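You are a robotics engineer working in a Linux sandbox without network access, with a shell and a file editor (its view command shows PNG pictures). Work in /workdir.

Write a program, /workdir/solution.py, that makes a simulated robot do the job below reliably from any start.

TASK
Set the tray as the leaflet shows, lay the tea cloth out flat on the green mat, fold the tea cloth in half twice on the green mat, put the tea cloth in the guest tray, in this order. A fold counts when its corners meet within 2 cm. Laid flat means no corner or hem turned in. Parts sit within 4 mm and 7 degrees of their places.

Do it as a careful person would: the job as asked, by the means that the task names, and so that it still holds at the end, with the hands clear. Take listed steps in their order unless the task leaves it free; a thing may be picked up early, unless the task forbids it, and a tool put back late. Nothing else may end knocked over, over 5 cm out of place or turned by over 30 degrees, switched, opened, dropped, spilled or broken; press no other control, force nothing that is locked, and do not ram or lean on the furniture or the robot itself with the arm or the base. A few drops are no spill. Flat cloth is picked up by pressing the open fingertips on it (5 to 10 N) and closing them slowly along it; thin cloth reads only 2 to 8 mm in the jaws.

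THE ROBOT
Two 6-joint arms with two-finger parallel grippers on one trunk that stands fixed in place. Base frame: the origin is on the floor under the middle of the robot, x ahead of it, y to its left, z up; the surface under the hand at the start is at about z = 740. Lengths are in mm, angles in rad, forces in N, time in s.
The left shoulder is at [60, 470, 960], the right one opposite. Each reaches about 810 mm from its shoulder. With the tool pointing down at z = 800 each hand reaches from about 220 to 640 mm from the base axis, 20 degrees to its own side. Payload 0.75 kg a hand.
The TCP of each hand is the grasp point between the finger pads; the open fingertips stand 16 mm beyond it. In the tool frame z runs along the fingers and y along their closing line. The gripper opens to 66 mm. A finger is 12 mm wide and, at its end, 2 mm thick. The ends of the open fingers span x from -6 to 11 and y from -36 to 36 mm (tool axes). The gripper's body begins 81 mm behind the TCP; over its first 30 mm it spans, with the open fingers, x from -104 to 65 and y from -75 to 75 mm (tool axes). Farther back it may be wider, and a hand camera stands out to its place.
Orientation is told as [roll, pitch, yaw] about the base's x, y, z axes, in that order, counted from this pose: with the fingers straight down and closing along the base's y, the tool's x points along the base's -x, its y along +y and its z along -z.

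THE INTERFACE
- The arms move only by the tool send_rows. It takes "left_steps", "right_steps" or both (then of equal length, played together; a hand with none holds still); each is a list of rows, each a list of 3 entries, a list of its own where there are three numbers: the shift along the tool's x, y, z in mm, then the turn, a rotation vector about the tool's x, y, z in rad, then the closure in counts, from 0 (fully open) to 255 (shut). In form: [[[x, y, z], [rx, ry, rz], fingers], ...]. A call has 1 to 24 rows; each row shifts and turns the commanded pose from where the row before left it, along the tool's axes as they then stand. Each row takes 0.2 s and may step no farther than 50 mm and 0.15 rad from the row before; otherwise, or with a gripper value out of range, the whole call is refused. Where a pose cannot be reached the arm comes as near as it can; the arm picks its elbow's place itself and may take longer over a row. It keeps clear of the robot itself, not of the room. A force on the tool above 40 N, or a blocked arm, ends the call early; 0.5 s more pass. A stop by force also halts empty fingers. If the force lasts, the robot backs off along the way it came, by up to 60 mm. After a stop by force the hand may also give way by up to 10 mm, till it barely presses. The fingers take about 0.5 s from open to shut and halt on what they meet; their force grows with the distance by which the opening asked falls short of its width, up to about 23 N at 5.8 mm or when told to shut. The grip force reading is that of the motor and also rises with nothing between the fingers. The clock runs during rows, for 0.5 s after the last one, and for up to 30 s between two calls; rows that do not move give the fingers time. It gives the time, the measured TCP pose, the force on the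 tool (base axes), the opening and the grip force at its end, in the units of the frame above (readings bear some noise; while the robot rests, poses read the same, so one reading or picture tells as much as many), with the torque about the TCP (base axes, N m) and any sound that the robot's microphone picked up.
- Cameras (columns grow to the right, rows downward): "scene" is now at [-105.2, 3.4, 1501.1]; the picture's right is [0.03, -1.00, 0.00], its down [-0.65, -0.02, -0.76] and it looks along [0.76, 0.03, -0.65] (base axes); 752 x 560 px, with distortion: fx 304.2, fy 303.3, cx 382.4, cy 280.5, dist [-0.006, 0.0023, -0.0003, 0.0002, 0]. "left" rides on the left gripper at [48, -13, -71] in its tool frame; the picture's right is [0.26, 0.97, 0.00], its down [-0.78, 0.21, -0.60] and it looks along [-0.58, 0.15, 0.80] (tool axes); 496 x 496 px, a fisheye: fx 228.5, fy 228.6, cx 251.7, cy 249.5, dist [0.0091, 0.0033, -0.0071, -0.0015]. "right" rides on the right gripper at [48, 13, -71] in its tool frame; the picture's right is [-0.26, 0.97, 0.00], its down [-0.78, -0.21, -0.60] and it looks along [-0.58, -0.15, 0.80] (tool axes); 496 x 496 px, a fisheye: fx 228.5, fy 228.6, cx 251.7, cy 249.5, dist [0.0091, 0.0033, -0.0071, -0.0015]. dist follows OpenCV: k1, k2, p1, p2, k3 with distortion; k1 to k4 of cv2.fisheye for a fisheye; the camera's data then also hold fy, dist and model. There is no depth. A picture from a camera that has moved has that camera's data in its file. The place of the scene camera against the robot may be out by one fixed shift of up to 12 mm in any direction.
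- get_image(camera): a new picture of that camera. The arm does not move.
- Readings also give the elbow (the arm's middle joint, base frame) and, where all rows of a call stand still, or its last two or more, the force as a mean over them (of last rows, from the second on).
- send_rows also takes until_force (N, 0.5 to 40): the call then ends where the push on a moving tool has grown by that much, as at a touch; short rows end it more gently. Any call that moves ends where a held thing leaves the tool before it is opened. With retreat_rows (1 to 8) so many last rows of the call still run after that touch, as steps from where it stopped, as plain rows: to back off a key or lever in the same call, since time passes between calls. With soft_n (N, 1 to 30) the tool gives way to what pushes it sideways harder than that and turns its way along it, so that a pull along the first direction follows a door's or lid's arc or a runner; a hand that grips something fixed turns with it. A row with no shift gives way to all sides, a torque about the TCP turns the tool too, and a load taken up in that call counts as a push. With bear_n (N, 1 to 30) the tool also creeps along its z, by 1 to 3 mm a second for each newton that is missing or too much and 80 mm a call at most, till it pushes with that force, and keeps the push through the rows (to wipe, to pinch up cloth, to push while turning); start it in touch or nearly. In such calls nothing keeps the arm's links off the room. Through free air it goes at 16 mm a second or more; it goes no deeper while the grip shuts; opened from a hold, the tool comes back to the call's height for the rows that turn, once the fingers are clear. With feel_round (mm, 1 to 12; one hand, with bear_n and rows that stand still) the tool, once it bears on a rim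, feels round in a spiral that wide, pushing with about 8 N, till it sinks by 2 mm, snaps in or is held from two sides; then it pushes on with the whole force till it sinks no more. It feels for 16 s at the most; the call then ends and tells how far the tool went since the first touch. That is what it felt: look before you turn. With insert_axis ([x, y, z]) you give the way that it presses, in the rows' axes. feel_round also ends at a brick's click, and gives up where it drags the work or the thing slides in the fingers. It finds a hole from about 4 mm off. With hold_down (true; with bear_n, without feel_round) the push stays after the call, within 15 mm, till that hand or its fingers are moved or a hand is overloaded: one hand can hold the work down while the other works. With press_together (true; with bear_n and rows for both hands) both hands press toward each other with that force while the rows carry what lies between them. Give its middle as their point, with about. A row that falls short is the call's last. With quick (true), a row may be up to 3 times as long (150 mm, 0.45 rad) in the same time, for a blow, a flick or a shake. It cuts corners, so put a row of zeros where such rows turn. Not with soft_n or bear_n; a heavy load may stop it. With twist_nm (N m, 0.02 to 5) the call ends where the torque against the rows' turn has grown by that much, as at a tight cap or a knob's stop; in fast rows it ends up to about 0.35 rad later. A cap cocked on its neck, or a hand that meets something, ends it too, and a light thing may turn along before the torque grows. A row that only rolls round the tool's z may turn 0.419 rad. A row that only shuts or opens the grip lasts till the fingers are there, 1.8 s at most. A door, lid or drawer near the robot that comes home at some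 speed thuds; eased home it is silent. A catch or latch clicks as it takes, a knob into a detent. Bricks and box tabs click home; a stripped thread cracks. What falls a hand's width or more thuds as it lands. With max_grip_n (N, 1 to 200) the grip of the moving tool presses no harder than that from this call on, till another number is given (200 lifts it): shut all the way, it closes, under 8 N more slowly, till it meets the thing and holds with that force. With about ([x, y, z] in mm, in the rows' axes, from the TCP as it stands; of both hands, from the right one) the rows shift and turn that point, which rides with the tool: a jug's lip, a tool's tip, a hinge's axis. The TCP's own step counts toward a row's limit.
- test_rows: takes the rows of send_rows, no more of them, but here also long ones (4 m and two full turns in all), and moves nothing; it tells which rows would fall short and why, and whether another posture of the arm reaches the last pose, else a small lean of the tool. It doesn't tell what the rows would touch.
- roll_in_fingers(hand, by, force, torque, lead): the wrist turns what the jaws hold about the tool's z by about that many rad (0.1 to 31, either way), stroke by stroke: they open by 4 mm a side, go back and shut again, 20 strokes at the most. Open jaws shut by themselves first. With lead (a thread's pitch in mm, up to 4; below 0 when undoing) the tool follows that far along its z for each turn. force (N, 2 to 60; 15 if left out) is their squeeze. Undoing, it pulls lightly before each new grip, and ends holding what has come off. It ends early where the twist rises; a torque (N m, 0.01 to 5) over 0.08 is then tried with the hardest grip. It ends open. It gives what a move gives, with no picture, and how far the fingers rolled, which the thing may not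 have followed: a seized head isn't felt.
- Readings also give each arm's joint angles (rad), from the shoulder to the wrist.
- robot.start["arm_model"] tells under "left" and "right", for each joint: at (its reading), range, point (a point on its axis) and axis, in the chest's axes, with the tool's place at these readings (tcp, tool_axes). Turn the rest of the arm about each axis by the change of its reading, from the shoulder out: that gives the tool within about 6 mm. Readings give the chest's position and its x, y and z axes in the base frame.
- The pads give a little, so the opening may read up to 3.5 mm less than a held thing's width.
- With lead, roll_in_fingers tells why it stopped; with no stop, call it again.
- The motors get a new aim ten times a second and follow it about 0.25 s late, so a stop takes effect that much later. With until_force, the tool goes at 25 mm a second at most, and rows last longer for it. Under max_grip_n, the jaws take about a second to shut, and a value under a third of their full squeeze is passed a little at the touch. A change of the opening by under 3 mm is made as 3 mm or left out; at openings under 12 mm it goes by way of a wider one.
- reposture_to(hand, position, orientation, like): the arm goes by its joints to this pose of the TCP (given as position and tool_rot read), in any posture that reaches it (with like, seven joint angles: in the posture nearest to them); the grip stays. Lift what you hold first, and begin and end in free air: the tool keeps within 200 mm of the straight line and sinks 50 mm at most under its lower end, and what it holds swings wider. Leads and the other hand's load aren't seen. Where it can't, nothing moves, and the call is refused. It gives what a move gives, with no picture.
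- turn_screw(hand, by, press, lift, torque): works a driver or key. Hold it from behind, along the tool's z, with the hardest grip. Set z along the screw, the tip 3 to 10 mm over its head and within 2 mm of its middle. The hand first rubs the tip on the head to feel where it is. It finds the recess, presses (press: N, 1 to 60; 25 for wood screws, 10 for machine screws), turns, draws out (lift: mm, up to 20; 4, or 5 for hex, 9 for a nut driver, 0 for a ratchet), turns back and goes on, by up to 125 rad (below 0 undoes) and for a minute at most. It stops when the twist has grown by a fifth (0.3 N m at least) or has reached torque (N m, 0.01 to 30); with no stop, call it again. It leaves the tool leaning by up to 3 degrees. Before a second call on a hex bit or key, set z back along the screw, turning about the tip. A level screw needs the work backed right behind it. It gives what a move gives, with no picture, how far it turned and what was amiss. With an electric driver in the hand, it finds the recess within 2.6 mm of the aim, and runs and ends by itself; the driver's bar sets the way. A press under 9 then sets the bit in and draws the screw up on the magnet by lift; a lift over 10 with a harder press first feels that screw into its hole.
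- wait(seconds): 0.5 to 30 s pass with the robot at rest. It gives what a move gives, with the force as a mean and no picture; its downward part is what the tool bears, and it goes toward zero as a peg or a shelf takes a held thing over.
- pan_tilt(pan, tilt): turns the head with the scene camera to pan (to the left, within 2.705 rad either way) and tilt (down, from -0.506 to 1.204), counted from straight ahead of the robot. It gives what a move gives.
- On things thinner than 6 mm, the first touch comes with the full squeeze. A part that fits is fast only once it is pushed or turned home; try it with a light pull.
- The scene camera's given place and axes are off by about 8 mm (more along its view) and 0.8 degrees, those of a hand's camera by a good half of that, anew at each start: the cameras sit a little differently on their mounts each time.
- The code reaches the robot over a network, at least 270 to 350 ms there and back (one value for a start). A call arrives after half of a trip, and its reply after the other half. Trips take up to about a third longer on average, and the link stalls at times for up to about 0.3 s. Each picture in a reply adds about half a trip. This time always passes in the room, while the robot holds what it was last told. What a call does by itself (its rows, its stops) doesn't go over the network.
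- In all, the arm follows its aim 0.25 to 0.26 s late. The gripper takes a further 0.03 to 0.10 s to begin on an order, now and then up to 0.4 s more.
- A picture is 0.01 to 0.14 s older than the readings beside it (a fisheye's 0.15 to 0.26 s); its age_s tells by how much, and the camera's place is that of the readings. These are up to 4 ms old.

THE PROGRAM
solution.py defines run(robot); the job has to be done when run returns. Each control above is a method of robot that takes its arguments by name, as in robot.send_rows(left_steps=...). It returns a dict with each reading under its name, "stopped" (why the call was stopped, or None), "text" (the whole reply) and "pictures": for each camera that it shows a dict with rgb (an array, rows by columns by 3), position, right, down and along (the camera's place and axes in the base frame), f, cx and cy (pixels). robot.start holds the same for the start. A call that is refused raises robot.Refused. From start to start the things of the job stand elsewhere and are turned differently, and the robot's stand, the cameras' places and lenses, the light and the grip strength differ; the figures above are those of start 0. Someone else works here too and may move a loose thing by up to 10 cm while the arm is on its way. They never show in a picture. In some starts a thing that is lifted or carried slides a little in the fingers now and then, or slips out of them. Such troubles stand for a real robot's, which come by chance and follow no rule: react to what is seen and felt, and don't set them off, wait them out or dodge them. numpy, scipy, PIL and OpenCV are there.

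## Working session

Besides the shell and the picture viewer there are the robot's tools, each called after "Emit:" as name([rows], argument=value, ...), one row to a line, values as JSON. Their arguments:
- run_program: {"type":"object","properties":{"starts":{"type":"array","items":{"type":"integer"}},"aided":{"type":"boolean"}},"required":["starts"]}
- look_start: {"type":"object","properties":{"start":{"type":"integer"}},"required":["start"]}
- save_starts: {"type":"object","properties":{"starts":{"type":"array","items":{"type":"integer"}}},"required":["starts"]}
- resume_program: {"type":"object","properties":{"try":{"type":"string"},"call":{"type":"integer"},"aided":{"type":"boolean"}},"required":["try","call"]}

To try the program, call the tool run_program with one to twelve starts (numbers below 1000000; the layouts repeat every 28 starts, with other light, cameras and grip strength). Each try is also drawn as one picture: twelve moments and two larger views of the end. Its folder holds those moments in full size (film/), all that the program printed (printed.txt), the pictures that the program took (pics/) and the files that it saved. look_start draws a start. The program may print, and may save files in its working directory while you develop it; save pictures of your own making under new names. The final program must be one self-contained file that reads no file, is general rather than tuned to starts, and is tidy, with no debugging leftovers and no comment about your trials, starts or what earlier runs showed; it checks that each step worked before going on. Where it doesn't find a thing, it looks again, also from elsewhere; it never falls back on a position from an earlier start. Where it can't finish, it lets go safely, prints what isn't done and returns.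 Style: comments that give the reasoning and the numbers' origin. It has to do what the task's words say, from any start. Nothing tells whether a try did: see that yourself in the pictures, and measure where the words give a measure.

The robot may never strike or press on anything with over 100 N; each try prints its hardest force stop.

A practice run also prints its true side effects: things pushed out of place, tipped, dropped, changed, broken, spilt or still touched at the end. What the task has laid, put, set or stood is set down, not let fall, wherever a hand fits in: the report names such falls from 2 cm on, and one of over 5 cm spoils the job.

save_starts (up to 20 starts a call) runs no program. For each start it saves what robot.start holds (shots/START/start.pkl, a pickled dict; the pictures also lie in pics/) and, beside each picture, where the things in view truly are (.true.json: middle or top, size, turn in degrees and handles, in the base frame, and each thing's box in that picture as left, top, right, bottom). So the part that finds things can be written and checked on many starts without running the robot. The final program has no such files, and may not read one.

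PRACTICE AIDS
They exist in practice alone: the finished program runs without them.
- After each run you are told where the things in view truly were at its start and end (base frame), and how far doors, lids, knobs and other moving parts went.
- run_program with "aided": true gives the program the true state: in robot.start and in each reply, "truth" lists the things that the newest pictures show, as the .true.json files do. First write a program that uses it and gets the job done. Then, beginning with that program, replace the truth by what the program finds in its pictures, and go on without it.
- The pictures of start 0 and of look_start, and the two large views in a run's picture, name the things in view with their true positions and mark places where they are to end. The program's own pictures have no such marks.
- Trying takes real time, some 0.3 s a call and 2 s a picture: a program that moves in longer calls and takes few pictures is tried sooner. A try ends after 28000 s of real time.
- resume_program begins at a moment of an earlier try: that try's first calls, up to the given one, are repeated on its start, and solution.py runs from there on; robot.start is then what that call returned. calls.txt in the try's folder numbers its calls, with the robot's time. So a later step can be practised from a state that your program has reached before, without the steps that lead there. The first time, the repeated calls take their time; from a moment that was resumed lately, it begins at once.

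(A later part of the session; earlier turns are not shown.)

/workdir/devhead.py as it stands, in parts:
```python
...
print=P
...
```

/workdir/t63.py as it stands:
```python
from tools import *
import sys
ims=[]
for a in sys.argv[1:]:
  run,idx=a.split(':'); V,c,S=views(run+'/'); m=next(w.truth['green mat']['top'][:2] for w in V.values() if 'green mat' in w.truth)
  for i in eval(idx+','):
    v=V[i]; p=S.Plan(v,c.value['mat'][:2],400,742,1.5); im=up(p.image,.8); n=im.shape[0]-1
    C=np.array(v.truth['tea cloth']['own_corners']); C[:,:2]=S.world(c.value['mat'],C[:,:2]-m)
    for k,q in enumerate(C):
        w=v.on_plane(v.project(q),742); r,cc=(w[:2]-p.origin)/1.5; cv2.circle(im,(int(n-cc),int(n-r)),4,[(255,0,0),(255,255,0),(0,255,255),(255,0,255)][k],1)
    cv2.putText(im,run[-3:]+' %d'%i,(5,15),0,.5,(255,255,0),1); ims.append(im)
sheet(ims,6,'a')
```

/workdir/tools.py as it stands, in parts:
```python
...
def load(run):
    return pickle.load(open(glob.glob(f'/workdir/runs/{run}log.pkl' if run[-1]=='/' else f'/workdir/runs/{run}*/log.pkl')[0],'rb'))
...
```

```bash
cd /workdir; cat src/60_seeing_parts.py | sed -n 1,127p; grep -n "def reaches" -A14 src/40_arms.py; grep -n "def swung" -A22 src/40_arms.py; grep -n "def joints" -A10 src/40_arms.py
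```

```text
# ------------------------------------------------------ seeing the tray's parts
# All four parts are round and 56 mm wide. A part's spot is the middle of its underside.

PART_WIDTH = 56.0
ALL_ROUND = np.arange(12) * np.pi / 6       # bearings, counted from the line of sight
NEAR_SIDE = np.pi + np.array([-0.7, -0.35, 0.0, 0.35, 0.7])
FAR_SIDE = np.linspace(-1.6, 1.6, 7)


def greenness(colours):
    return chroma(colours)[0]


def redness(colours):
    return -chroma(colours)[0]


def darkness(colours):
    return -np.log(colours.sum(-1) + 9)


def is_grey(colours):
    a, b = chroma(colours)
    return (abs(a + 0.05) < 0.11) & (a + b > -0.39) & (b < 0) & (colours[..., 0] > 35)


def is_teal(colours):
    a, b = chroma(colours)
    return (a > 0.15) & (a + b > -0.15) & (b < -0.1) & (colours[..., 1] > 45)


def is_red(colours):
    return (redness(colours) > 0.56) & (colours[..., 0] > 25)


# Each of these rates from 0 to 1 how much spots look like one part. see(radius, height, bearings)
# gives the colours round them.

def like_bowl(see):
    return is_red(see(19, 30)).mean(-1) - is_red(see(37, 30, FAR_SIDE)).mean(-1)


def like_mug(see):
    inside, beyond = see(16, 74), see(35, 74, FAR_SIDE)
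    stands_out = abs(np.log((beyond + 3) / (inside.mean(-2, keepdims=True) + 3))).max(-1) > 0.2
    wall = (greenness(see(28, 62, NEAR_SIDE)) > 0.06).mean(-1)
    shaded = is_grey(inside) & (inside[..., 1] < 105)       # the leaflet is as grey, but lighter
    return shaded.mean(-1) * wall * stands_out.mean(-1) * (1 - like_infuser(see))


def like_infuser(see):
    hole, flange = see(12, 49), see(24, 49)
    contrast = darkness(hole).mean(-1, keepdims=True) - darkness(flange)
    return is_pale(hole, -0.36).mean(-1) * (np.clip(contrast / 0.35, 0, 1) * is_grey(flange)).mean(-1) ** 2


def like_lid(see):
    return is_teal(see(18, 12)).mean(-1) - is_teal(see(37, 12)).mean(-1)


class Part:
    """height: of the whole. rim, radius: the height and size of its clearest circle, across which
    `shade` falls outward; wall: how far that shade goes on down its outside. tips, width: where
    the fingertips hold it, and how wide it is there."""

    def __init__(self, name, like, height, rim, radius, shade, wall, tips, width):
        self.name, self.like, self.height = name, like, height
        self.rim, self.radius, self.shade, self.wall = rim, radius, shade, wall
        self.tips, self.width, self.span = tips, width, min(width + 24, FULL_OPEN)

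    def find(self, view, spots):
        """The one of these spots at which the picture shows this part, or None."""
        sight = bearing(spots - view.position)

        def see(radius, height, bearings=ALL_ROUND):
            return view.colours(spots[:, None] + at(radius * heading(sight[:, None] + bearings), height))

        rating = self.like(see)
        if not len(spots) or rating.max() < 0.6:
            return None
        near = (norm(spots - spots[rating.argmax()]) < 20) & (rating > 0.85 * rating.max())
        return spots[near].mean(0)

    def measure(self, view, spot, rise=1.0, lean=0.02):
        """The spot made exact by the rim in a close picture, and how far the part leans; None if no
        such rim is there. rise and lean say how far it may be from standing upright at the height given."""
        outward = heading(np.arange(72) * np.pi / 36)

        def falls(rim, steps):
            """How much the shade falls outward at so many mm from the rim; nil where a finger hides it."""
            rim = rim - self.wall * UP * (((view.position - rim)[..., :2] * outward).sum(-1, keepdims=True) > 0)
            outer, inner = (view.colours(rim + at((steps + s) * outward, 0.0)) for s in (1.0, -1.0))
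            return (self.shade(inner) - self.shade(outer)) * (outer.max(-1) > 30)

        ring = spot + at(self.radius * outward, self.rim)
        shifts = at(np.mgrid[-15:16:1.5, -15:16:1.5].reshape(2, -1).T, 0.0)
        # x, y, z and the two slopes of the rim, and how far each may be from what was given.
        fit = np.r_[shifts[np.clip(falls(ring + shifts[:, None], 0.0), -0.1, 0.2).sum(1).argmax()], 0, 0]
        spread = np.array([50, 50, rise, lean, lean])
        for reach in (3.5, 3.0, 2.0, 2.0):
            rim = ring + fit[:3] + self.radius * (outward @ fit[3:])[:, None] * UP
            steps = np.arange(-reach, reach + 0.1, 0.25)
            fall = falls(rim, steps[:, None, None])
            weight = np.clip(fall - 0.6 * fall.max(0), 0, None) + 1e-9
            miss = steps @ weight / weight.sum(0)
            # A rim that is higher shows farther from the camera on this level.
            slant = ((rim - view.position)[:, :2] * outward).sum(1) / (view.position[2] - rim[:, 2])
            levers = np.c_[outward, slant, self.radius * slant[:, None] * outward] * spread
            change = np.zeros(5)
            for _ in range(6):
                left = miss - levers @ change
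                # Neighbouring points share their errors, so each counts for little.
                weight = (fall.max(0) > 0.06) / (1 + (left / 0.5) ** 2) / 3
                change = np.linalg.solve(levers.T * weight @ levers + np.eye(5), levers.T * weight @ miss - fit / spread)
            fit += change * spread
        on_rim = ((abs(left) < 0.7) & (weight > 0)).sum()
        self.inliers = on_rim  #dev
        return (spot + fit[:3], norm(fit[3:])) if on_rim > 28 else None


BOWL = Part("drip bowl", like_bowl, 30.0, 30.0, 25.0, darkness, 0.0, 15.0, 56.0)
MUG = Part("tea mug", like_mug, 74.0, 74.0, 25.5, redness, 0.0, 50.0, 56.0)
INFUSER = Part("tea infuser", like_infuser, 49.0, 49.0, 19.5, darkness, 0.0, 39.0, 56.0)
LID = Part("mug lid", like_lid, 28.0, 12.0, 27.15, greenness, 6.0, 14.5, 16.0)
PARTS = (BOWL, MUG, INFUSER, LID)       # in the leaflet's order
233:    def reaches(self, hand, pose):
234-        """Whether the pose leaves every joint room for corrections."""
235-        q = self.joints(hand, pose)
236-        if q is None or (q < JOINT_LOW + 0.09).any() or (q > JOINT_HIGH - 0.06).any():
237-            return False
238-        wrist = forward(hand, q)[3]
239-        return wrist[0] > TRUNK_FRONT or abs(wrist[1]) > TRUNK_SIDE
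240-
241-    def swung(self, hand, point, axes, least=0.0, most=1.3):
242-        """A pose at point: these axes with the fingers swung away from the shoulder (close by,
243-        toward it) just as far as the reach needs. None if there is none."""
244-        outward = bearing(point - SHOULDER[hand])
245-        for tilt in sorted(np.arange(least - 0.6, most + 1e-6, 0.03), key=lambda tilt: abs(tilt - least)):
246-            pose = np.array(point, float), turn(tilt * np.array([np.sin(outward), -np.cos(outward), 0])) @ axes
247-            if self.reaches(hand, pose):
241:    def swung(self, hand, point, axes, least=0.0, most=1.3):
242-        """A pose at point: these axes with the fingers swung away from the shoulder (close by,
243-        toward it) just as far as the reach needs. None if there is none."""
244-        outward = bearing(point - SHOULDER[hand])
245-        for tilt in sorted(np.arange(least - 0.6, most + 1e-6, 0.03), key=lambda tilt: abs(tilt - least)):
246-            pose = np.array(point, float), turn(tilt * np.array([np.sin(outward), -np.cos(outward), 0])) @ axes
247-            if self.reaches(hand, pose):
248-                return pose
249-        return None
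250-
251-    def unwound(self, hand, point, axes, wrist):
252-        """The same, rolled about the fingers as far as keeps the last joint, now near `wrist`, off its stop."""
253-        for roll in np.arange(0, 1.3, 0.1):
254-            pose = self.swung(hand, point, axes @ about_z(-np.sign(wrist) * roll))
255-            if pose and abs(wrist + wrap(self.joints(hand, pose)[5] - wrist)) < 2.7:
256-                return pose
257-        return None
258-
259-    def reaching(self, hand, point, yaw=None, least=0.0, most=1.0):
260-        """The same from upright fingers."""
261-        yaw = bearing(point - SHOULDER[hand]) if yaw is None else yaw
262-        return self.swung(hand, point, tool_axes(yaw), least, most)
263-
54:    def joints(self, hand, pose):
55-        return self.calibration.joints(hand, pose[0] - pose[1] @ TIP, pose[1])
56-
57-    def look(self, camera):
58-        view = View(camera, self.robot.get_image(camera=camera)["pictures"][camera])
59-        view.opening = self.opening.get(camera)
60-        view.image *= self.calibration.gain.get(camera, 1)
61-        return self.calibration.place(view)
62-
63-    def _send(self, aims, **options):
64-        """Play joint aims, one a row and hand. Returns whether a force that was asked for stopped it."""
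```

```bash
cd /workdir; grep -n "survey\|SPREAD\|> \|trying\|lack" runs/112_start112/out.txt | cut -c1-220 | head -70; python3 - <<'E'
from tools import *
for r in ('112_start112','112_start131','112_start123','112_start137','112_start122'):
    L=load(r+'/'); print(r,[i for i,(n,k,x) in enumerate(L) if n=='get_image' and k['camera']=='scene'])
E
```

```text
4:[30] > out_of_basket
10:[51] > hang_and_lay True True {'left': [273.0, 178.0], 'right': [457.0, -36.0]}
12:[74] SURVEY hang_and_lay t 159 area 0.88 lack 3.7 0.93 764.00 [[312, 154, 753], [312, -131, 741], [566, -166, 741], [605, 130, 741]] [285, 299, 294, 256, 409, 392]
14:[74] > hang_and_lay True True {'left': [308.0, -129.0], 'right': [558.0, -167.0]}
19:[101] > hang_and_lay True True {'left': [555.0, 211.0], 'right': [305.0, 108.0]}
23:[122] > hang_and_lay True False {'left': [325.0, -128.0], 'right': [520.0, -193.0]}
28:[148] > hang_and_lay True True {'left': [312.0, -92.0], 'right': [582.0, -76.0]}
30:[173] SURVEY hang_and_lay t 430 area 0.91 lack 2.8 0.95 755.00 [[597, -137, 747], [576, 157, 747], [304, 149, 754], [313, -132, 741]] [295, 281, 284, 272, 409, 391]
32:[173] > hang_and_lay True True {'left': [308.0, -133.0], 'right': [591.0, -139.0]}
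35:[202] SURVEY hang_and_lay t 514 area 0.85 lack 5.1 0.88 767.00 [[322, -128, 741], [586, -115, 748], [582, 166, 750], [312, 152, 744]] [264, 270, 280, 281, 392, 383]
37:[209] > stroke {'left': ([345.0, -80.0], [-27.0, -1.0]), 'right': ([554.0, -71.0], [27.0, 1.0])}
38:[212] SURVEY stroke t 540 area 0.93 lack 2.0 0.97 758.00 [[314, -138, 741], [608, -109, 752], [582, 177, 751], [306, 153, 744]] [295, 277, 291, 287, 414, 400]
40:[220] > stroke {'left': ([319.0, 135.0], [-16.0, 8.0]), 'right': ([589.0, -95.0], [7.0, -12.0])}
41:[222] SURVEY stroke t 564 area 0.96 lack 0.4 1.00 750.00 [[317, -141, 741], [614, -110, 744], [584, 180, 750], [291, 154, 744]] [299, 294, 296, 292, 418, 417]
43:[222] > first_fold
51:[261] > second_fold
64:    J.fold_and_stow(); P('DONE',gaps(),local(J.tray,J.survey().place)-COMPARTMENT)
67:    shape = self.survey()
68:  File "solution.py", line 2607, in survey
112_start112 [4, 30, 51, 74, 101, 122, 148, 173, 202, 212, 222, 261, 272, 278, 280, 284, 289, 295]
112_start131 [4, 30, 47, 52, 77, 98, 130, 155, 164, 170, 179, 186, 193, 219, 225, 234, 241, 249, 256, 281, 302]
112_start123 [4, 30, 48, 70, 97, 126, 149, 174, 196, 203, 213, 220, 228, 234, 255, 278]
112_start137 [4, 30, 51, 85, 108, 129, 138, 161, 184, 211, 235, 245, 271, 282, 288, 290, 294, 299, 305]
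112_start122 [4, 30, 55, 111, 146, 173, 208, 236, 271, 299, 322, 355, 356, 358, 375, 396, 401, 422, 444, 473, 481, 489]
```

```bash
cd /workdir; python3 t63.py 112_start112:51,74,101,122,148,173 112_start131:77,98,130,155,164,170 112_start131:179,186,193,219,225,234 112_start123:70,97,126,149,174,196 112_start123:203,213,220,228,234,255; for s in 131 123; do grep "SURVEY\|> \|trying" runs/112_start$s/out.txt | cut -c1-200; done
```

```text
[30] SURVEY in t 46 area 0.28 box 164 182 0.32 791.00 [[289, 263, 750], [301, 93, 749], [435, 99, 745], [444, 276, 745]] [170, 177, 156, 134, 220, 232]
[30] > out_of_basket
[47] SURVEY out_of_basket t 99 area 0.52 box 280 245 0.52 786.00 [[243, 28, 741], [491, -117, 741], [475, 101, 742], [344, 189, 746]] [287, 158, 190, 219, 243, 339]
[50] > make_room (np.float64(-272.28808587288376), np.float64(77.71191412711626)) [370. 182.   0.]
[52] SURVEY room t 115 area 0.57 box 285 259 0.57 787.00 [[237, 26, 738], [499, -100, 741], [469, 121, 741], [343, 211, 746]] [291, 155, 213, 223, 251, 348]
[52] > hang_and_lay True True {'left': [239.0, 21.0], 'right': [494.0, -103.0]}
[77] SURVEY hang_and_lay t 175 area 0.81 box 284 288 0.84 769.00 [[317, 62, 741], [327, -191, 744], [558, -232, 742], [596, 63, 741]] [253, 297, 279, 235, 380, 370]
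[77] > hang_and_lay True True {'left': [598.0, 62.0], 'right': [325.0, 59.0]}
[98] SURVEY hang_and_lay t 236 area 0.90 box 295 297 0.91 766.00 [[311, -230, 747], [559, -228, 750], [600, 52, 746], [306, 58, 743]] [248, 294, 288, 283, 404, 382]
[98] > hang_and_lay True True {'left': [603.0, 50.0], 'right': [304.0, 57.0]}
[130] SURVEY hang_and_lay t 319 area 0.83 lack 5.9 0.85 768.00 [[560, -260, 745], [569, 12, 753], [302, 54, 741], [283, -193, 741]] [272, 248, 285, 270, 406, 352]
[130] > hang_and_lay True True {'left': [570.0, 14.0], 'right': [301.0, 52.0]}
[155] SURVEY hang_and_lay t 390 area 0.88 lack 4.7 0.92 761.00 [[571, 109, 744], [314, 53, 748], [314, -203, 761], [589, -191, 741]] [263, 275, 301, 256, 404, 368]
[161] > stroke {'left': ([550.0, 73.0], [38.0, 4.0]), 'right': ([362.0, 55.0], [-38.0, -4.0])}
[164] SURVEY stroke t 413 area 0.88 lack 4.0 0.92 760.00 [[579, 96, 743], [320, 61, 752], [309, -202, 760], [590, -198, 741]] [261, 281, 294, 263, 402, 374]
[168] > stroke {'left': ([333.0, 40.0], [-26.0, 24.0]), 'right': ([572.0, -183.0], [19.0, -12.0])}
[170] SURVEY stroke t 433 area 0.87 lack 4.4 0.90 758.00 [[556, 102, 745], [302, 82, 754], [306, -189, 758], [592, -182, 741]] [255, 286, 286, 271, 384, 392]
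[177] > stroke {'left': ([545.0, 80.0], [34.0, -4.0]), 'right': ([326.0, -177.0], [-4.0, -40.0])}
[179] SURVEY stroke t 456 area 0.88 lack 4.1 0.92 758.00 [[587, 95, 741], [325, 60, 754], [301, -219, 753], [591, -193, 742]] [264, 291, 288, 280, 425, 367]
[184] > stroke {'left': ([336.0, 41.0], [-30.0, 22.0]), 'right': ([573.0, -179.0], [18.0, -18.0])}
[186] SURVEY stroke t 477 area 0.89 lack 3.5 0.92 756.00 [[564, 102, 745], [303, 77, 755], [305, -201, 755], [593, -186, 741]] [262, 288, 289, 278, 399, 391]
[191] > stroke {'left': ([553.0, 79.0], [26.0, -3.0]), 'right': ([324.0, -187.0], [-3.0, -30.0])}
[193] SURVEY stroke t 498 area 0.86 lack 4.4 0.90 760.00 [[589, 94, 741], [327, 55, 755], [306, -225, 752], [593, -187, 741]] [265, 290, 281, 281, 426, 360]
[193] > hang_and_lay False True {'left': [587.0, 87.0], 'right': [591.0, -188.0]}
[219] SURVEY hang_and_lay t 570 area 0.84 lack 5.7 0.89 762.00 [[622, 75, 741], [390, 56, 754], [342, -219, 752], [619, -220, 748]] [233, 277, 295, 279, 406, 359]
[223] > stroke {'left': ([397.0, 34.0], [-44.0, 24.0]), 'right': ([605.0, -203.0], [23.0, -16.0])}
[225] SURVEY stroke t 590 area 0.85 lack 4.8 0.90 756.00 [[612, 78, 741], [356, 80, 754], [338, -194, 755], [623, -206, 742]] [256, 285, 284, 275, 386, 391]
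[232] > stroke {'left': ([590.0, 59.0], [29.0, 15.0]), 'right': ([357.0, -180.0], [-16.0, -20.0])}
[234] SURVEY stroke t 614 area 0.89 lack 4.4 0.94 756.00 [[639, 82, 741], [376, 68, 754], [326, -208, 751], [616, -211, 743]] [263, 290, 294, 280, 427, 368]
[239] > stroke {'left': ([386.0, 48.0], [-32.0, 25.0]), 'right': ([600.0, -197.0], [19.0, -17.0])}
[241] SURVEY stroke t 634 area 0.86 lack 4.4 0.91 755.00 [[607, 93, 741], [349, 92, 754], [329, -184, 753], [616, -193, 742]] [258, 287, 286, 277, 392, 391]
[247] > stroke {'left': ([588.0, 73.0], [25.0, 3.0]), 'right': ([348.0, -170.0], [-14.0, -28.0])}
[249] SURVEY stroke t 656 area 0.87 lack 4.7 0.91 758.00 [[628, 89, 741], [366, 70, 754], [320, -204, 753], [607, -201, 743]] [263, 287, 291, 278, 425, 363]
[254] > stroke {'left': ([375.0, 50.0], [-31.0, 27.0]), 'right': ([591.0, -185.0], [22.0, -21.0])}
[256] SURVEY stroke t 677 area 0.87 lack 4.3 0.90 755.00 [[599, 100, 741], [340, 95, 754], [323, -180, 754], [611, -185, 743]] [259, 288, 285, 276, 393, 390]
[256] > hang_and_lay True True {'left': [328.0, -182.0], 'right': [614.0, -190.0]}
[281] SURVEY hang_and_lay t 740 area 0.86 box 293 296 0.90 761.00 [[606, -195, 741], [577, 66, 753], [326, 85, 743], [327, -207, 741]] [263, 292, 279, 252, 396, 370]
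[281] > hang_and_lay False True {'left': [583.0, 78.0], 'right': [606.0, -194.0]}
[302] SURVEY hang_and_lay t 799 area 0.94 lack 2.3 0.97 757.00 [[637, -204, 741], [627, 63, 753], [350, 97, 747], [339, -199, 741]] [267, 296, 298, 279, 416, 389]
[30] SURVEY in t 46 area 0.28 box 163 182 0.32 791.00 [[330, 311, 750], [310, 142, 749], [444, 122, 745], [485, 295, 745]] [170, 178, 156, 135, 221, 232]
[30] > out_of_basket
[48] SURVEY out_of_basket t 100 area 0.57 box 268 280 0.57 788.00 [[261, 38, 741], [486, -124, 741], [452, 133, 773], [358, 217, 745]] [277, 126, 204, 259, 213, 364]
[48] > hang_and_lay True True {'left': [269.0, 38.0], 'right': [486.0, -123.0]}
[70] SURVEY hang_and_lay t 155 area 0.70 box 276 272 0.70 782.00 [[317, 62, 759], [345, -219, 741], [545, -218, 741], [548, 55, 741]] [282, 273, 231, 200, 361, 341]
[70] > hang_and_lay True True {'left': [327.0, 60.0], 'right': [347.0, -214.0]}
[97] SURVEY hang_and_lay t 212 area 0.72 box 286 263 0.76 768.00 [[302, 64, 754], [323, -216, 741], [525, -199, 741], [525, 44, 741]] [281, 243, 224, 203, 345, 329]
[97] > hang_and_lay True False {'left': [545.0, 70.0], 'right': [328.0, 53.0]}
[126] SURVEY hang_and_lay t 276 area 0.67 box 243 292 0.69 779.00 [[326, -202, 742], [508, -193, 741], [504, 75, 741], [310, 38, 741]] [182, 197, 241, 268, 329, 304]
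[126] > hang_and_lay True False {'left': [311.0, 53.0], 'right': [321.0, -101.0]}
[149] SURVEY hang_and_lay t 337 area 0.50 box 228 237 0.54 784.00 [[293, -209, 744], [480, -152, 748], [526, 4, 745], [327, 20, 743]] [195, 200, 232, 163, 316, 230]
[149] > hang_and_lay True False {'left': [532.0, 5.0], 'right': [329.0, 15.0]}
[174] SURVEY hang_and_lay t 399 area 0.70 box 258 280 0.69 775.00 [[480, -218, 743], [526, 54, 751], [328, 63, 741], [308, -201, 752]] [276, 265, 173, 198, 319, 335]
[174] > hang_and_lay True True {'left': [330.0, 63.0], 'right': [322.0, -206.0]}
[196] SURVEY hang_and_lay t 458 area 0.76 lack 8.5 0.79 764.00 [[538, -230, 741], [535, 55, 741], [330, 59, 741], [324, -212, 741]] [285, 271, 215, 205, 356, 340]
[201] > stroke {'left': ([349.0, 41.0], [-36.0, 18.0]), 'right': ([542.0, -213.0], [39.0, -11.0])}
[203] SURVEY stroke t 479 area 0.80 lack 7.1 0.83 763.00 [[578, -234, 741], [539, 44, 741], [294, 59, 741], [344, -225, 741]] [281, 288, 234, 245, 408, 332]
[210] > stroke {'left': ([540.0, 36.0], [42.0, 23.0]), 'right': ([352.0, -211.0], [-24.0, -19.0])}
[213] SURVEY stroke t 504 area 0.90 lack 2.9 0.92 760.00 [[583, -232, 741], [581, 56, 741], [308, 63, 741], [329, -231, 741]] [288, 295, 254, 273, 403, 382]
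[218] > stroke {'left': ([399.0, 27.0], [0.0, 15.0]), 'right': ([397.0, -207.0], [-0.0, -15.0])}
[220] SURVEY stroke t 524 area 0.90 lack 2.9 0.93 758.00 [[586, -231, 742], [581, 56, 741], [306, 67, 741], [331, -227, 741]] [287, 295, 255, 275, 409, 378]
[226] > stroke {'left': ([444.0, 33.0], [0.0, 13.0]), 'right': ([440.0, -206.0], [-0.0, -13.0])}
[228] SURVEY stroke t 545 area 0.90 lack 2.8 0.93 756.00 [[587, -230, 743], [581, 56, 741], [306, 67, 741], [331, -226, 741]] [286, 294, 256, 275, 409, 377]
[232] > stroke {'left': ([467.0, 36.0], [0.0, 11.0]), 'right': ([463.0, -206.0], [-0.0, -11.0])}
[234] SURVEY stroke t 565 area 0.91 lack 2.5 0.94 756.00 [[589, -232, 743], [581, 56, 741], [306, 67, 741], [330, -226, 741]] [288, 294, 259, 275, 412, 378]
[234] > hang_and_lay True True {'left': [307.0, 68.0], 'right': [323.0, -228.0]}
[255] SURVEY hang_and_lay t 622 area 0.75 box 251 296 0.77 768.00 [[519, -241, 741], [566, 51, 741], [330, 60, 746], [324, -210, 741]] [296, 270, 197, 236, 355, 356]
[255] > hang_and_lay True True {'left': [333.0, 60.0], 'right': [314.0, -213.0]}
[278] SURVEY hang_and_lay t 686 area 0.64 box 234 284 0.66 770.00 [[478, -228, 741], [555, 47, 741], [338, 64, 770], [320, -198, 741]] [286, 263, 161, 218, 324, 339]
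```

View /workdir/v/a.png

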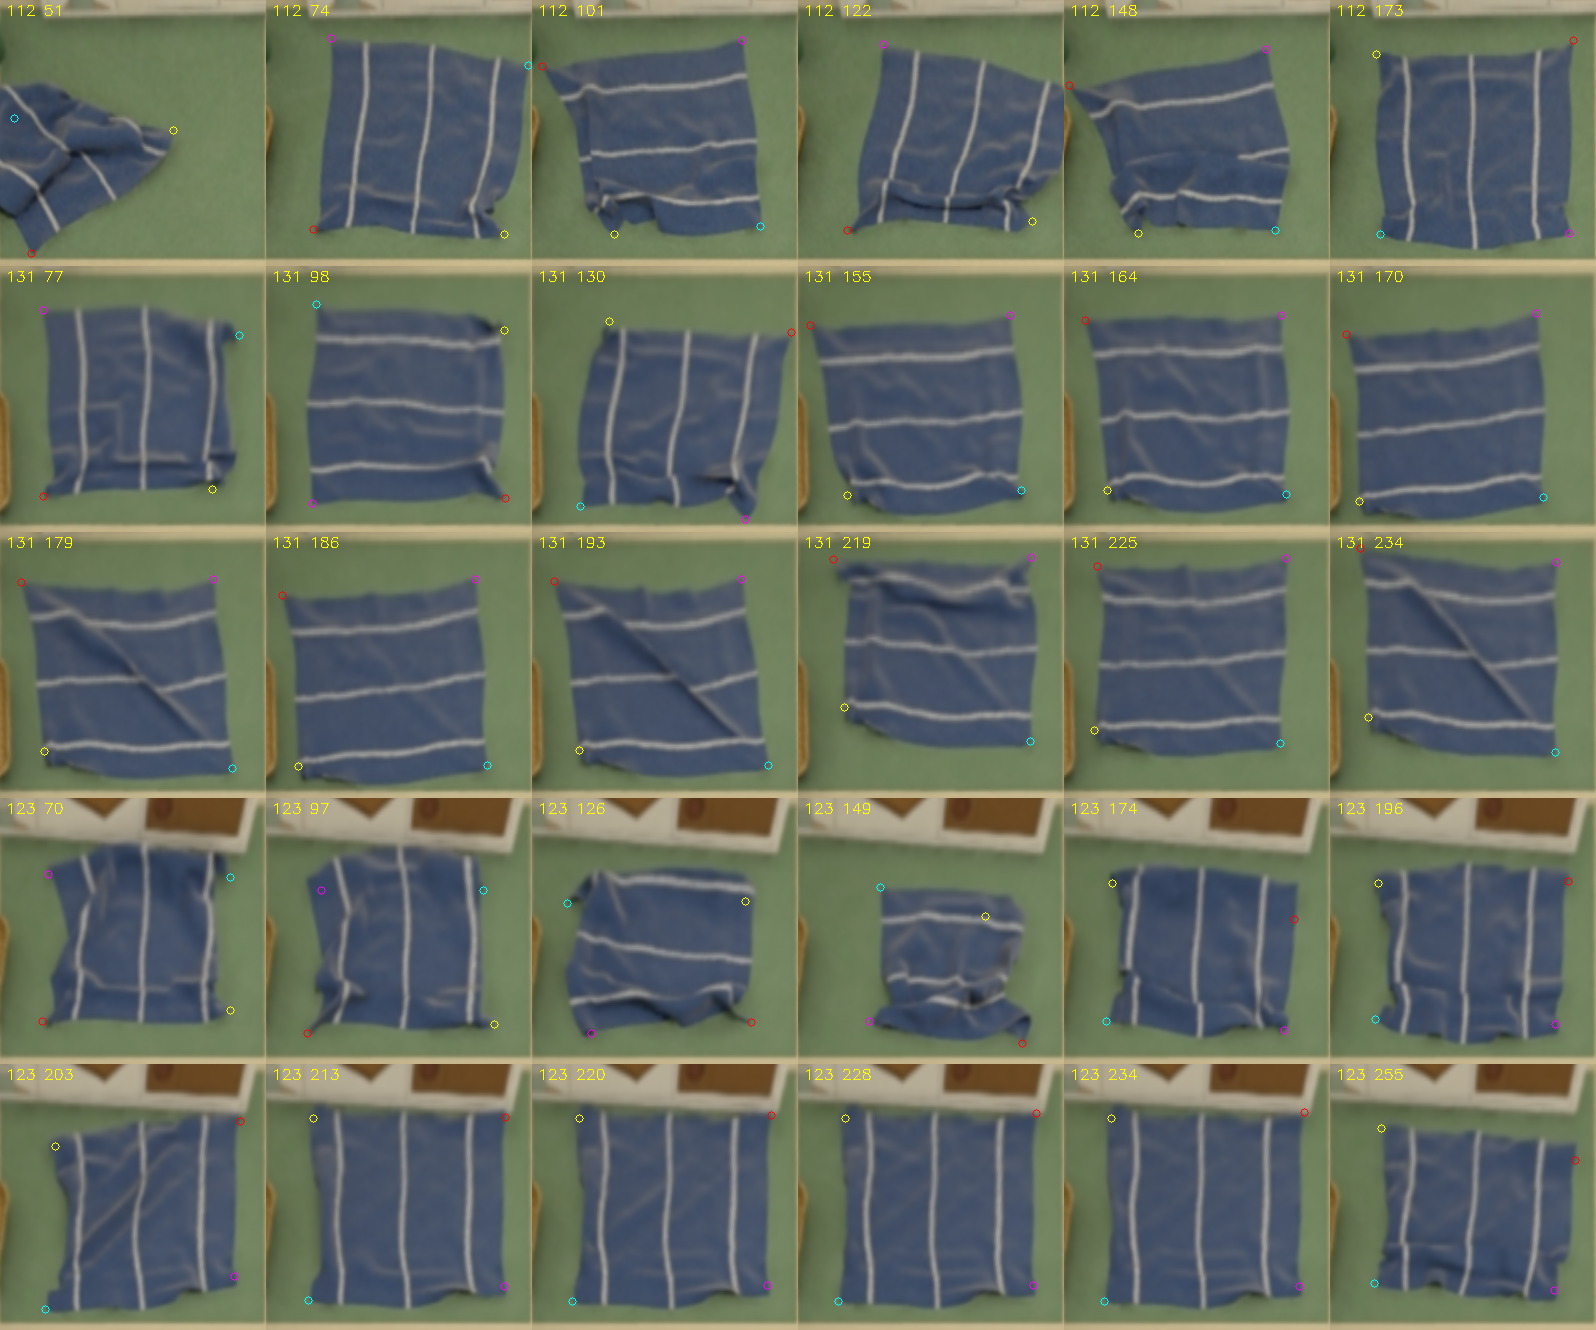

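```bash
cd /workdir; python3 t54.py 112 | cut -c1-200; python3 t63.py 112_start137:51,85,108,129,138,161 112_start137:184,211,235,245 112_start122:271,299,322,355,375,396,401,422; for s in 137 122 119 130 136 133 115 127; do echo $s; grep "SURVEY\|> hang\|> stroke\|trying\|first_f" runs/112_start$s/out.txt | sed 's/\[\[.*\]\]//' | cut -c1-150; done
```

```text
112_start112
  laid      261 far top-bot [-1 -7  1] near top-bot [-2  5  8] [2.2, 32.3] 
  shut      272 far top-bot [ 0 -7  1] near top-bot [  2 -15   5] [2.2, 2.4] ('tip->', array([-20,  -8,  -6]), array([-22,   7, -11]))
  foot      280 far top-bot [-1 -6  2] near top-bot [17  1  2] [464.7 -75.5  -1.6] 
  down      284 rel bottom [ 0 -5] [-26  -4] [-38 -11] z [ 3  7 20 24] [2.4, 2.4] ('tipR', array([-31,  14,  11]))
  S_second  295 rel bottom [-1 -6] [-18  -8] [-20 -19] z [ 2  4  4 12] box 161 166 
112_start115
  laid      412 far top-bot [-2 -5  3] near top-bot [-2 13 -2] [2.2, 31.7] 
  shut      423 far top-bot [-3 -5  3] near top-bot [ 5 -6 10] [2.2, 2.5] ('tip->', array([-27, -12,   1]), array([-32,  -6,  -9]))
  foot      431 far top-bot [-3 -6  3] near top-bot [ 7 12  6] [ 454.  -100.1   -1.6] 
  down      435 rel bottom [-2 -2] [-5 -4] [-13 -17] z [ 4  9 27 24] [2.2, 2.5] ('tipR', array([-18,  15,   9]))
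  S_second  446 rel bottom [-1 -4] [ 9 -5] [ -2 -16] z [2 3 3 1] box 155 166 
112_start119
  laid      148 far top-bot [ 2 -4  6] near top-bot [3 2 4] [2.6, 31.9] 
  shut      159 far top-bot [ 1 -4  6] near top-bot [ 5 -6  8] [2.6, 2.9] ('tip->', array([-21,  -9,  -6]), array([-26,  -3, -14]))
  foot      167 far top-bot [ 0 -4  5] near top-bot [11  9  5] [497.5 -95.7  -1.6] 
  down      171 rel bottom [0 0] [-8 -5] [-21 -15] z [ 1 11 23 13] [2.6, 3.2] ('tipR', array([-22,  13,   6]))
  S_second  183 rel bottom [ 0 -2] [ 3 -7] [ -9 -18] z [ 4 10 14 16] box 162 165 
  S_slide_  206 rel bottom [3 1] [7 5] [19 -6] z [ 5 10 13 14] box 178 155 
  stowed    219 rel bottom [2 0] [6 5] [17 -5] z [12 15 18 20] [60.6, 2.6] 
  S_into_t  223 rel bottom [2 0] [6 6] [18 -5] z [11 15 18 20] box 167 161 
  S_into_t  235 rel bottom [2 0] [6 6] [18 -5] z [11 15 18 20] box 167 161 
112_start122
112_start123
112_start127
  laid      426 far top-bot [ 16 -35   3] near top-bot [2 3 0] [2.2, 31.7] 
  shut      437 far top-bot [ 14 -33   3] near top-bot [2 3 1] [2.2, 2.0] ('tip->', array([  5, -11, -11]), array([  3, -14, -12]))
  shut      449 far top-bot [ 12 -26   4] near top-bot [ 0 -4  8] [2.2, 2.4] ('tip->', array([-24, -16,  -6]), array([-24, -12, -14]))
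  foot      457 far top-bot [ 8 -5  2] near top-bot [7 7 7] [461.8 -96.5  -1.6] 
  down      461 rel bottom [ 9 -5] [-13 -12] [-22 -21] z [ 3  7 21 18] [2.2, 2.6] ('tipR', array([-28,  11,   7]))
  S_second  472 rel bottom [ 9 -5] [ -6 -10] [ -6 -18] z [2 5 1 1] box 160 165 
112_start130
  laid      155 far top-bot [ 1 -2  1] near top-bot [1 5 0] [2.2, 32.0] 
  shut      166 far top-bot [ 1 -3  1] near top-bot [ 5 -4  8] [2.2, 2.5] ('tip->', array([-20,  -9,  -6]), array([-25,  -5, -14]))
  foot      174 far top-bot [ 1 -2  1] near top-bot [7 9 3] [467.3 -72.3  -1.6] 
  down      178 rel bottom [ 2 -3] [-17   1] [-20 -11] z [ 1  3 24 21] [2.3, 2.3] ('tipR', array([-26,  16,  15]))
  S_second  189 rel bottom [ 2 -3] [13  2] [ 0 -6] z [1 3 1 9] box 158 159 
  S_slide_  214 rel bottom [3 2] [-1 16] [4 1] z [1 3 1 5] box 169 162 
  stowed    226 rel bottom [1 3] [-10  19] [-1  6] z [ 7  9 17 17] [60.7, 2.5] 
  S_into_t  230 rel bottom [1 3] [-10  19] [-1  6] z [ 7  9 17 17] box 161 166 
  S_slide_  246 rel bottom [2 1] [-3 19] [1 3] z [7 8 7 9] box 163 170 
  S_slide_  248 rel bottom [2 1] [-3 19] [1 3] z [7 8 7 9] box 163 170 
112_start131
112_start133
  laid      195 far top-bot [-2  0  8] near top-bot [14 27 -3] [2.2, 32.5] 
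  shut      206 far top-bot [-2  1  8] near top-bot [16 17 14] [2.2, 3.4] ('tip->', array([0, 3, 6]), array([-16, -14,  -8]))
  foot      214 far top-bot [-2  2  8] near top-bot [-1 34  7] [466.4 -65.1  -1.6] 
  down      218 rel bottom [-3  2] [-14  11] [-20 -22] z [ 2 10 20 10] [2.4, 3.2] ('tipR', array([-18,   9,  12]))
  S_second  229 rel bottom [-2  3] [ 6 18] [ -2 -15] z [ 1  8 14  6] box 157 161 
  S_slide_  251 rel bottom [-1 -2] [-19   5] [14  3] z [ 1  7 11  3] box 166 160 
  stowed    264 rel bottom [-3 -1] [-18  -2] [15 -8] z [ 7 13 24  7] [58.4, 7.6] 
  S_into_t  268 rel bottom [-2  0] [-17  -1] [16 -6] z [ 7 13 24  7] box 154 163 
112_start135
112_start136
  laid      172 far top-bot [10  0  2] near top-bot [14 -8  3] [2.2, 32.1] 
  shut      183 far top-bot [10  0  3] near top-bot [16 -6 -4] [2.4, 2.4] ('tip->', array([-13, -13, -10]), array([-29,  -7,  -6]))
  foot      191 far top-bot [11  0  3] near top-bot [ 15   6 -14] [466.3 -79.   -1.5] 
  down      196 rel bottom [11  2] [-2 -1] [ -7 -15] z [ 1  8 15 25] [2.4, 2.4] ('tipR', array([-19,  15,  11]))
  S_second  207 rel bottom [11  1] [  6 -10] [  4 -14] z [2 3 4 7] box 155 163 
  S_slide_  231 rel bottom [-1 11] [11  6] [14  4] z [2 3 3 6] box 174 159 
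  stowed    244 rel bottom [-5  9] [8 8] [12 -3] z [ 8 15 14 14] [61.2, 3.2] 
  S_into_t  248 rel bottom [-4  9] [8 9] [13 -1] z [ 8 15 14 14] box 163 159 
  S_into_t  260 rel bottom [-4  9] [8 9] [13 -1] z [ 8 15 14 14] box 163 159 
112_start137
  laid      271 far top-bot [-27 -26  10] near top-bot [-24 -22  -3] [2.3, 32.3] 
  shut      282 far top-bot [-29 -26  10] near top-bot [-25 -13   2] [2.3, 2.3] ('tip->', array([-28, -13,  -7]), array([-3,  0, -9]))
  foot      290 far top-bot [-37 -20   8] near top-bot [  8 -14  21] [461.2 -88.   -1.7] 
  down      294 rel bottom [-38 -20] [-36 -22] [-53  -8] z [ 5 15 22 13] [2.3, 2.3] ('tipR', array([-42,   1,   9]))
  S_second  305 rel bottom [-36 -19] [-31 -29] [-43 -22] z [ 5 13 23 15] box 154 167 
137
[30] SURVEY in t 45 area 0.29 box 165 181 0.32 791.00  [170, 178, 155, 135, 220, 233]
[51] SURVEY out_of_basket t 99 area 0.59 box 288 268 0.59 779.00  [275, 153, 169, 228, 194, 357]
[51] > hang_and_lay True True {'left': [222.0, 11.0], 'right': [446.0, -168.0]}
[85] SURVEY hang_and_lay t 181 area 0.70 box 257 280 0.75 776.00  [280, 186, 203, 244, 360, 262]
[85] > hang_and_lay True True {'left': [493.0, 2.0], 'right': [236.0, -4.0]}
[108] SURVEY hang_and_lay t 244 area 0.68 box 273 282 0.70 778.00  [219, 183, 219, 261, 349, 268]
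[108] > hang_and_lay False True {'left': [445.0, 27.0], 'right': [527.0, -228.0]}
[129] SURVEY hang_and_lay t 301 area 0.77 box 290 277 0.81 780.00  [271, 212, 231, 272, 393, 290]
[129] > hang_and_lay False True {'left': [557.0, 3.0], 'right': [552.0, -276.0]}
[134] trying again: a corner of the tea cloth is not where it was
[138] SURVEY recover t 320 area 0.77 box 290 278 0.81 780.00  [271, 212, 231, 272, 393, 290]
[138] > hang_and_lay False True {'left': [556.0, 3.0], 'right': [551.0, -277.0]}
[161] SURVEY hang_and_lay t 380 area 0.79 box 290 289 0.83 761.00  [262, 224, 237, 279, 389, 312]
[161] > hang_and_lay True True {'left': [328.0, -4.0], 'right': [300.0, -252.0]}
[184] SURVEY hang_and_lay t 441 area 0.82 box 298 272 0.85 761.00  [275, 238, 246, 211, 366, 319]
[184] > hang_and_lay True True {'left': [552.0, 29.0], 'right': [273.0, -12.0]}
[211] SURVEY hang_and_lay t 512 area 0.71 box 250 296 0.76 770.00  [283, 242, 242, 170, 353, 310]
[211] > hang_and_lay False True {'left': [485.0, -17.0], 'right': [489.0, -292.0]}
[235] SURVEY hang_and_lay t 572 area 0.89 lack 4.3 0.93 765.00  [273, 273, 272, 247, 417, 330]
[242] > stroke {'left': ([546.0, -8.0], [28.0, 8.0]), 'right': ([307.0, -207.0], [-26.0, -40.0])}
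[245] SURVEY stroke t 597 area 0.95 lack 1.6 0.98 755.00  [285, 279, 285, 282, 417, 382]
[245] > first_fold
[305] SURVEY second_fold t 752 area 0.26 box 154 167 0.29 766.00  [48, 11, 41, 14, 42, 8]
122
[104] trying again: the drip bowl has tipped in the fingers
[317] trying again: a move was stopped in row 11 (right hand): the held thing left the tool
[358] SURVEY in t 534 area 0.28 box 164 186 0.32 791.00  [170, 178, 156, 135, 220, 233]
[375] SURVEY out_of_basket t 590 area 0.35 box 155 292 0.36 803.00  [264, 120, 77, 206, 71, 326]
[396] SURVEY draw_out t 642 area 0.43 box 178 329 0.43 782.00  [282, 109, 86, 251, 47, 359]
[401] SURVEY room t 659 area 0.42 box 177 331 0.43 782.00  [282, 115, 95, 251, 47, 366]
[401] > hang_and_lay False True {'left': [539.0, 134.0], 'right': [523.0, -154.0]}
[422] SURVEY hang_and_lay t 722 area 0.61 box 290 285 0.61 775.00  [294, 39, 213, 282, 229, 243]
[422] > hang_and_lay True True {'left': [356.0, -32.0], 'right': [625.0, -141.0]}
[444] SURVEY hang_and_lay t 786 area 0.91 lack 2.7 0.95 757.00  [288, 295, 280, 280, 410, 398]
[444] > hang_and_lay True True {'left': [321.0, -152.0], 'right': [602.0, -161.0]}
[473] SURVEY hang_and_lay t 871 area 0.84 lack 5.3 0.88 773.00  [244, 287, 299, 285, 405, 382]
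[479] > stroke {'left': ([344.0, 147.0], [-34.0, 3.0]), 'right': ([575.0, -101.0], [8.0, -18.0])}
[481] SURVEY stroke t 893 area 0.94 lack 1.2 0.99 754.00  [290, 297, 302, 291, 416, 418]
[487] > stroke {'left': ([563.0, 158.0], [13.0, -4.0]), 'right': ([311.0, -116.0], [3.0, -16.0])}
[489] SURVEY stroke t 914 area 0.96 lack 0.6 1.00 749.00  [297, 295, 298, 296, 426, 413]
    self.second_fold(self.first_fold(self.spread()))
119
[30] SURVEY in t 48 area 0.28 box 165 184 0.32 791.00  [170, 178, 156, 135, 221, 233]
[49] SURVEY out_of_basket t 100 area 0.60 box 289 278 0.59 777.00  [285, 104, 228, 264, 227, 356]
[49] > hang_and_lay True True {'left': [284.0, 55.0], 'right': [531.0, -103.0]}
[72] SURVEY hang_and_lay t 174 area 0.85 lack 5.0 0.88 763.00  [282, 301, 263, 252, 392, 385]
[72] > hang_and_lay True True {'left': [640.0, 73.0], 'right': [386.0, 81.0]}
[97] SURVEY hang_and_lay t 242 area 0.92 lack 4.2 0.94 768.00  [284, 290, 245, 291, 387, 397]
[104] > stroke {'left': ([622.0, 65.0], [7.0, 8.0]), 'right': ([371.0, -161.0], [-19.0, -32.0])}
[107] SURVEY stroke t 267 area 0.91 lack 2.5 0.94 759.00  [285, 291, 272, 290, 418, 386]
[113] > stroke {'left': ([366.0, 31.0], [-11.0, 21.0]), 'right': ([618.0, -196.0], [21.0, -9.0])}
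[115] SURVEY stroke t 289 area 0.97 lack 0.5 1.00 749.00  [293, 297, 295, 293, 418, 415]
[115] > first_fold
[183] SURVEY second_fold t 459 area 0.26 box 162 165 0.28 765.00  [2, 16, 6, 20, 18, 8]
[206] SURVEY slide_packet t 525 area 0.28 box 178 155 0.29 761.00  [3, 16, 6, 20, 17, 9]
[223] SURVEY into_tray t 564 area 0.26 box 167 161 0.28 768.00  [2, 16, 7, 19, 17, 8]
[235] SURVEY into_tray t 591 area 0.26 box 167 161 0.28 768.00  [2, 16, 7, 19, 17, 8]
130
[30] SURVEY in t 45 area 0.28 box 165 181 0.32 791.00  [170, 178, 155, 135, 220, 232]
[52] SURVEY out_of_basket t 97 area 0.63 box 279 295 0.64 777.00  [286, 157, 272, 211, 247, 361]
[52] > hang_and_lay True True {'left': [235.0, 140.0], 'right': [465.0, -33.0]}
[74] SURVEY hang_and_lay t 157 area 0.89 lack 3.7 0.94 761.00  [275, 301, 290, 250, 401, 386]
[74] > hang_and_lay True True {'left': [607.0, 153.0], 'right': [315.0, 149.0]}
[100] SURVEY hang_and_lay t 224 area 0.93 lack 1.9 0.96 752.00  [289, 288, 284, 291, 411, 404]
[105] > stroke {'left': ([339.0, 140.0], [-9.0, 12.0]), 'right': ([580.0, -117.0], [12.0, -10.0])}
[107] SURVEY stroke t 244 area 0.97 lack 1.1 1.00 750.00  [297, 296, 297, 292, 416, 420]
[116] > stroke {'left': ([602.0, 141.0], [3.0, 9.0]), 'right': ([334.0, -115.0], [-6.0, -3.0])}
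[118] SURVEY stroke t 267 area 0.97 lack 0.7 1.00 747.00  [300, 297, 299, 295, 423, 419]
[118] > first_fold
[189] SURVEY second_fold t 439 area 0.25 box 158 159 0.28 761.00  [4, 15, 12, 6, 4, 13]
[214] SURVEY slide_packet t 512 area 0.28 box 169 162 0.29 760.00  [4, 16, 15, 4, 1, 16]
[230] SURVEY into_tray t 547 area 0.25 box 161 166 0.28 770.00  [3, 16, 19, 6, 4, 21]
[246] SURVEY slide_packet t 589 area 0.28 box 163 170 0.28 765.00  [2, 16, 19, 3, 2, 19]
[248] SURVEY slide_packet t 592 area 0.28 box 163 170 0.28 765.00  [2, 16, 19, 3, 2, 19]
136
[30] SURVEY in t 45 area 0.28 box 165 182 0.32 791.00  [170, 178, 155, 135, 220, 232]
[46] SURVEY out_of_basket t 90 area 0.52 box 260 277 0.52 798.00  [287, 125, 171, 224, 171, 345]
[61] SURVEY draw_out t 127 area 0.72 box 285 302 0.72 773.00  [289, 118, 282, 278, 206, 395]
[66] SURVEY room t 144 area 0.72 box 286 297 0.71 780.00  [289, 91, 263, 279, 206, 368]
[66] > hang_and_lay True True {'left': [266.0, -128.0], 'right': [523.0, -266.0]}
[89] SURVEY hang_and_lay t 207 area 0.90 lack 3.1 0.94 764.00  [279, 300, 293, 270, 402, 405]
[89] > hang_and_lay True True {'left': [606.0, 63.0], 'right': [312.0, 50.0]}
[113] SURVEY hang_and_lay t 264 area 0.94 lack 1.5 0.98 750.00  [280, 292, 289, 300, 410, 411]
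[119] > stroke {'left': ([325.0, 28.0], [-6.0, 8.0]), 'right': ([571.0, -240.0], [15.0, -2.0])}
[121] SURVEY stroke t 285 area 0.96 lack 1.1 0.99 748.00  [291, 296, 297, 299, 416, 420]
[128] > stroke {'left': ([585.0, 33.0], [6.0, 6.0]), 'right': ([329.0, -231.0], [-12.0, -3.0])}
[131] SURVEY stroke t 308 area 0.97 lack 0.6 1.00 748.00  [298, 295, 297, 299, 421, 419]
[131] > first_fold
[207] SURVEY second_fold t 486 area 0.26 box 155 163 0.28 765.00  [11, 4, 12, 15, 17, 12]
[231] SURVEY slide_packet t 556 area 0.28 box 174 159 0.29 759.00  [11, 4, 13, 15, 17, 13]
[248] SURVEY into_tray t 597 area 0.26 box 163 159 0.28 774.00  [10, 11, 12, 13, 20, 12]
[260] SURVEY into_tray t 623 area 0.26 box 163 159 0.28 774.00  [10, 11, 12, 13, 20, 12]
133
[30] SURVEY in t 48 area 0.29 box 165 184 0.32 791.00  [170, 177, 156, 135, 220, 232]
[46] SURVEY out_of_basket t 105 area 0.66 box 245 298 0.65 776.00  [245, 139, 287, 264, 275, 374]
[46] > hang_and_lay True True {'left': [241.0, -29.0], 'right': [462.0, -121.0]}
[68] SURVEY hang_and_lay t 169 area 0.78 lack 7.6 0.82 772.00  [229, 292, 278, 242, 363, 370]
[68] > hang_and_lay True True {'left': [605.0, 77.0], 'right': [331.0, 61.0]}
[92] SURVEY hang_and_lay t 234 area 0.91 box 300 302 0.95 766.00  [240, 294, 276, 268, 396, 364]
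[92] > hang_and_lay True True {'left': [608.0, 72.0], 'right': [315.0, 86.0]}
[124] SURVEY hang_and_lay t 320 area 0.89 box 301 301 0.92 764.00  [269, 267, 244, 283, 403, 345]
[124] > hang_and_lay True True {'left': [610.0, 58.0], 'right': [304.0, 75.0]}
[149] SURVEY hang_and_lay t 387 area 0.93 lack 2.8 0.97 760.00  [260, 272, 299, 273, 410, 370]
[153] > stroke {'left': ([316.0, 46.0], [-13.0, 19.0]), 'right': ([566.0, -184.0], [25.0, -9.0])}
[155] SURVEY stroke t 407 area 0.93 lack 1.7 0.96 749.00  [279, 286, 295, 279, 406, 399]
[161] > stroke {'left': ([567.0, 81.0], [11.0, 8.0]), 'right': ([325.0, -186.0], [-5.0, -14.0])}
[163] SURVEY stroke t 429 area 0.95 lack 1.3 0.99 750.00  [283, 287, 297, 283, 420, 393]
[163] > first_fold
[229] SURVEY second_fold t 604 area 0.25 box 157 161 0.27 763.00  [34, 4, 15, 17, 18, 19]
[251] SURVEY slide_packet t 669 area 0.24 box 166 160 0.27 763.00  [33, 2, 14, 19, 16, 20]
[268] SURVEY into_tray t 708 area 0.24 box 154 163 0.28 772.00  [33, 2, 17, 15, 19, 17]
115
[103] trying again: a finger has met the tea mug's rim
[305] SURVEY in t 464 area 0.28 box 166 181 0.32 791.00  [170, 178, 156, 135, 221, 232]
[321] SURVEY out_of_basket t 518 area 0.57 box 228 333 0.56 777.00  [291, 151, 157, 224, 159, 369]
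[321] > hang_and_lay True True {'left': [267.0, 85.0], 'right': [426.0, -161.0]}
[343] SURVEY hang_and_lay t 578 area 0.89 lack 3.4 0.92 760.00  [266, 299, 296, 263, 397, 397]
[343] > hang_and_lay True True {'left': [607.0, 74.0], 'right': [308.0, 62.0]}
[368] SURVEY hang_and_lay t 645 area 0.93 lack 2.1 0.95 761.00  [279, 289, 292, 296, 410, 408]
[375] > stroke {'left': ([355.0, 53.0], [1.0, 17.0]), 'right': ([347.0, -177.0], [-1.0, -17.0])}
[377] SURVEY stroke t 667 area 0.97 lack 1.2 1.00 750.00  [292, 297, 296, 293, 419, 414]
[382] > stroke {'left': ([322.0, 71.0], [-1.0, 5.0]), 'right': ([557.0, -208.0], [13.0, -7.0])}
[384] SURVEY stroke t 687 area 0.98 lack 0.8 1.00 749.00  [296, 298, 298, 296, 419, 421]
[384] > first_fold
[446] SURVEY second_fold t 848 area 0.26 box 155 166 0.28 788.00  [4, 16, 10, 16, 12, 10]
127
[70] trying again: a finger has met the drip bowl's rim
[104] trying again: the drip bowl has tipped in the fingers
[152] trying again: a finger has met the tea mug's rim
[324] SURVEY in t 509 area 0.29 box 165 183 0.32 791.00  [170, 178, 156, 135, 220, 233]
[340] SURVEY out_of_basket t 558 area 0.49 box 203 302 0.51 779.00  [264, 177, 179, 159, 199, 326]
[340] > hang_and_lay True True {'left': [246.0, 80.0], 'right': [341.0, -167.0]}
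[360] SURVEY hang_and_lay t 611 area 0.89 lack 3.5 0.93 759.00  [269, 298, 291, 288, 409, 402]
[360] > hang_and_lay True True {'left': [564.0, 46.0], 'right': [277.0, 26.0]}
[384] SURVEY hang_and_lay t 670 area 0.91 lack 2.6 0.95 755.00  [288, 296, 274, 299, 411, 407]
[390] > stroke {'left': ([330.0, 23.0], [1.0, 18.0]), 'right': ([322.0, -206.0], [-1.0, -18.0])}
[392] SURVEY stroke t 691 area 0.96 lack 1.0 1.00 749.00  [294, 297, 297, 295, 420, 417]
[392] > first_fold
[472] SURVEY second_fold t 889 area 0.25 box 160 165 0.28 764.00  [10, 8, 16, 19, 20, 12]
```

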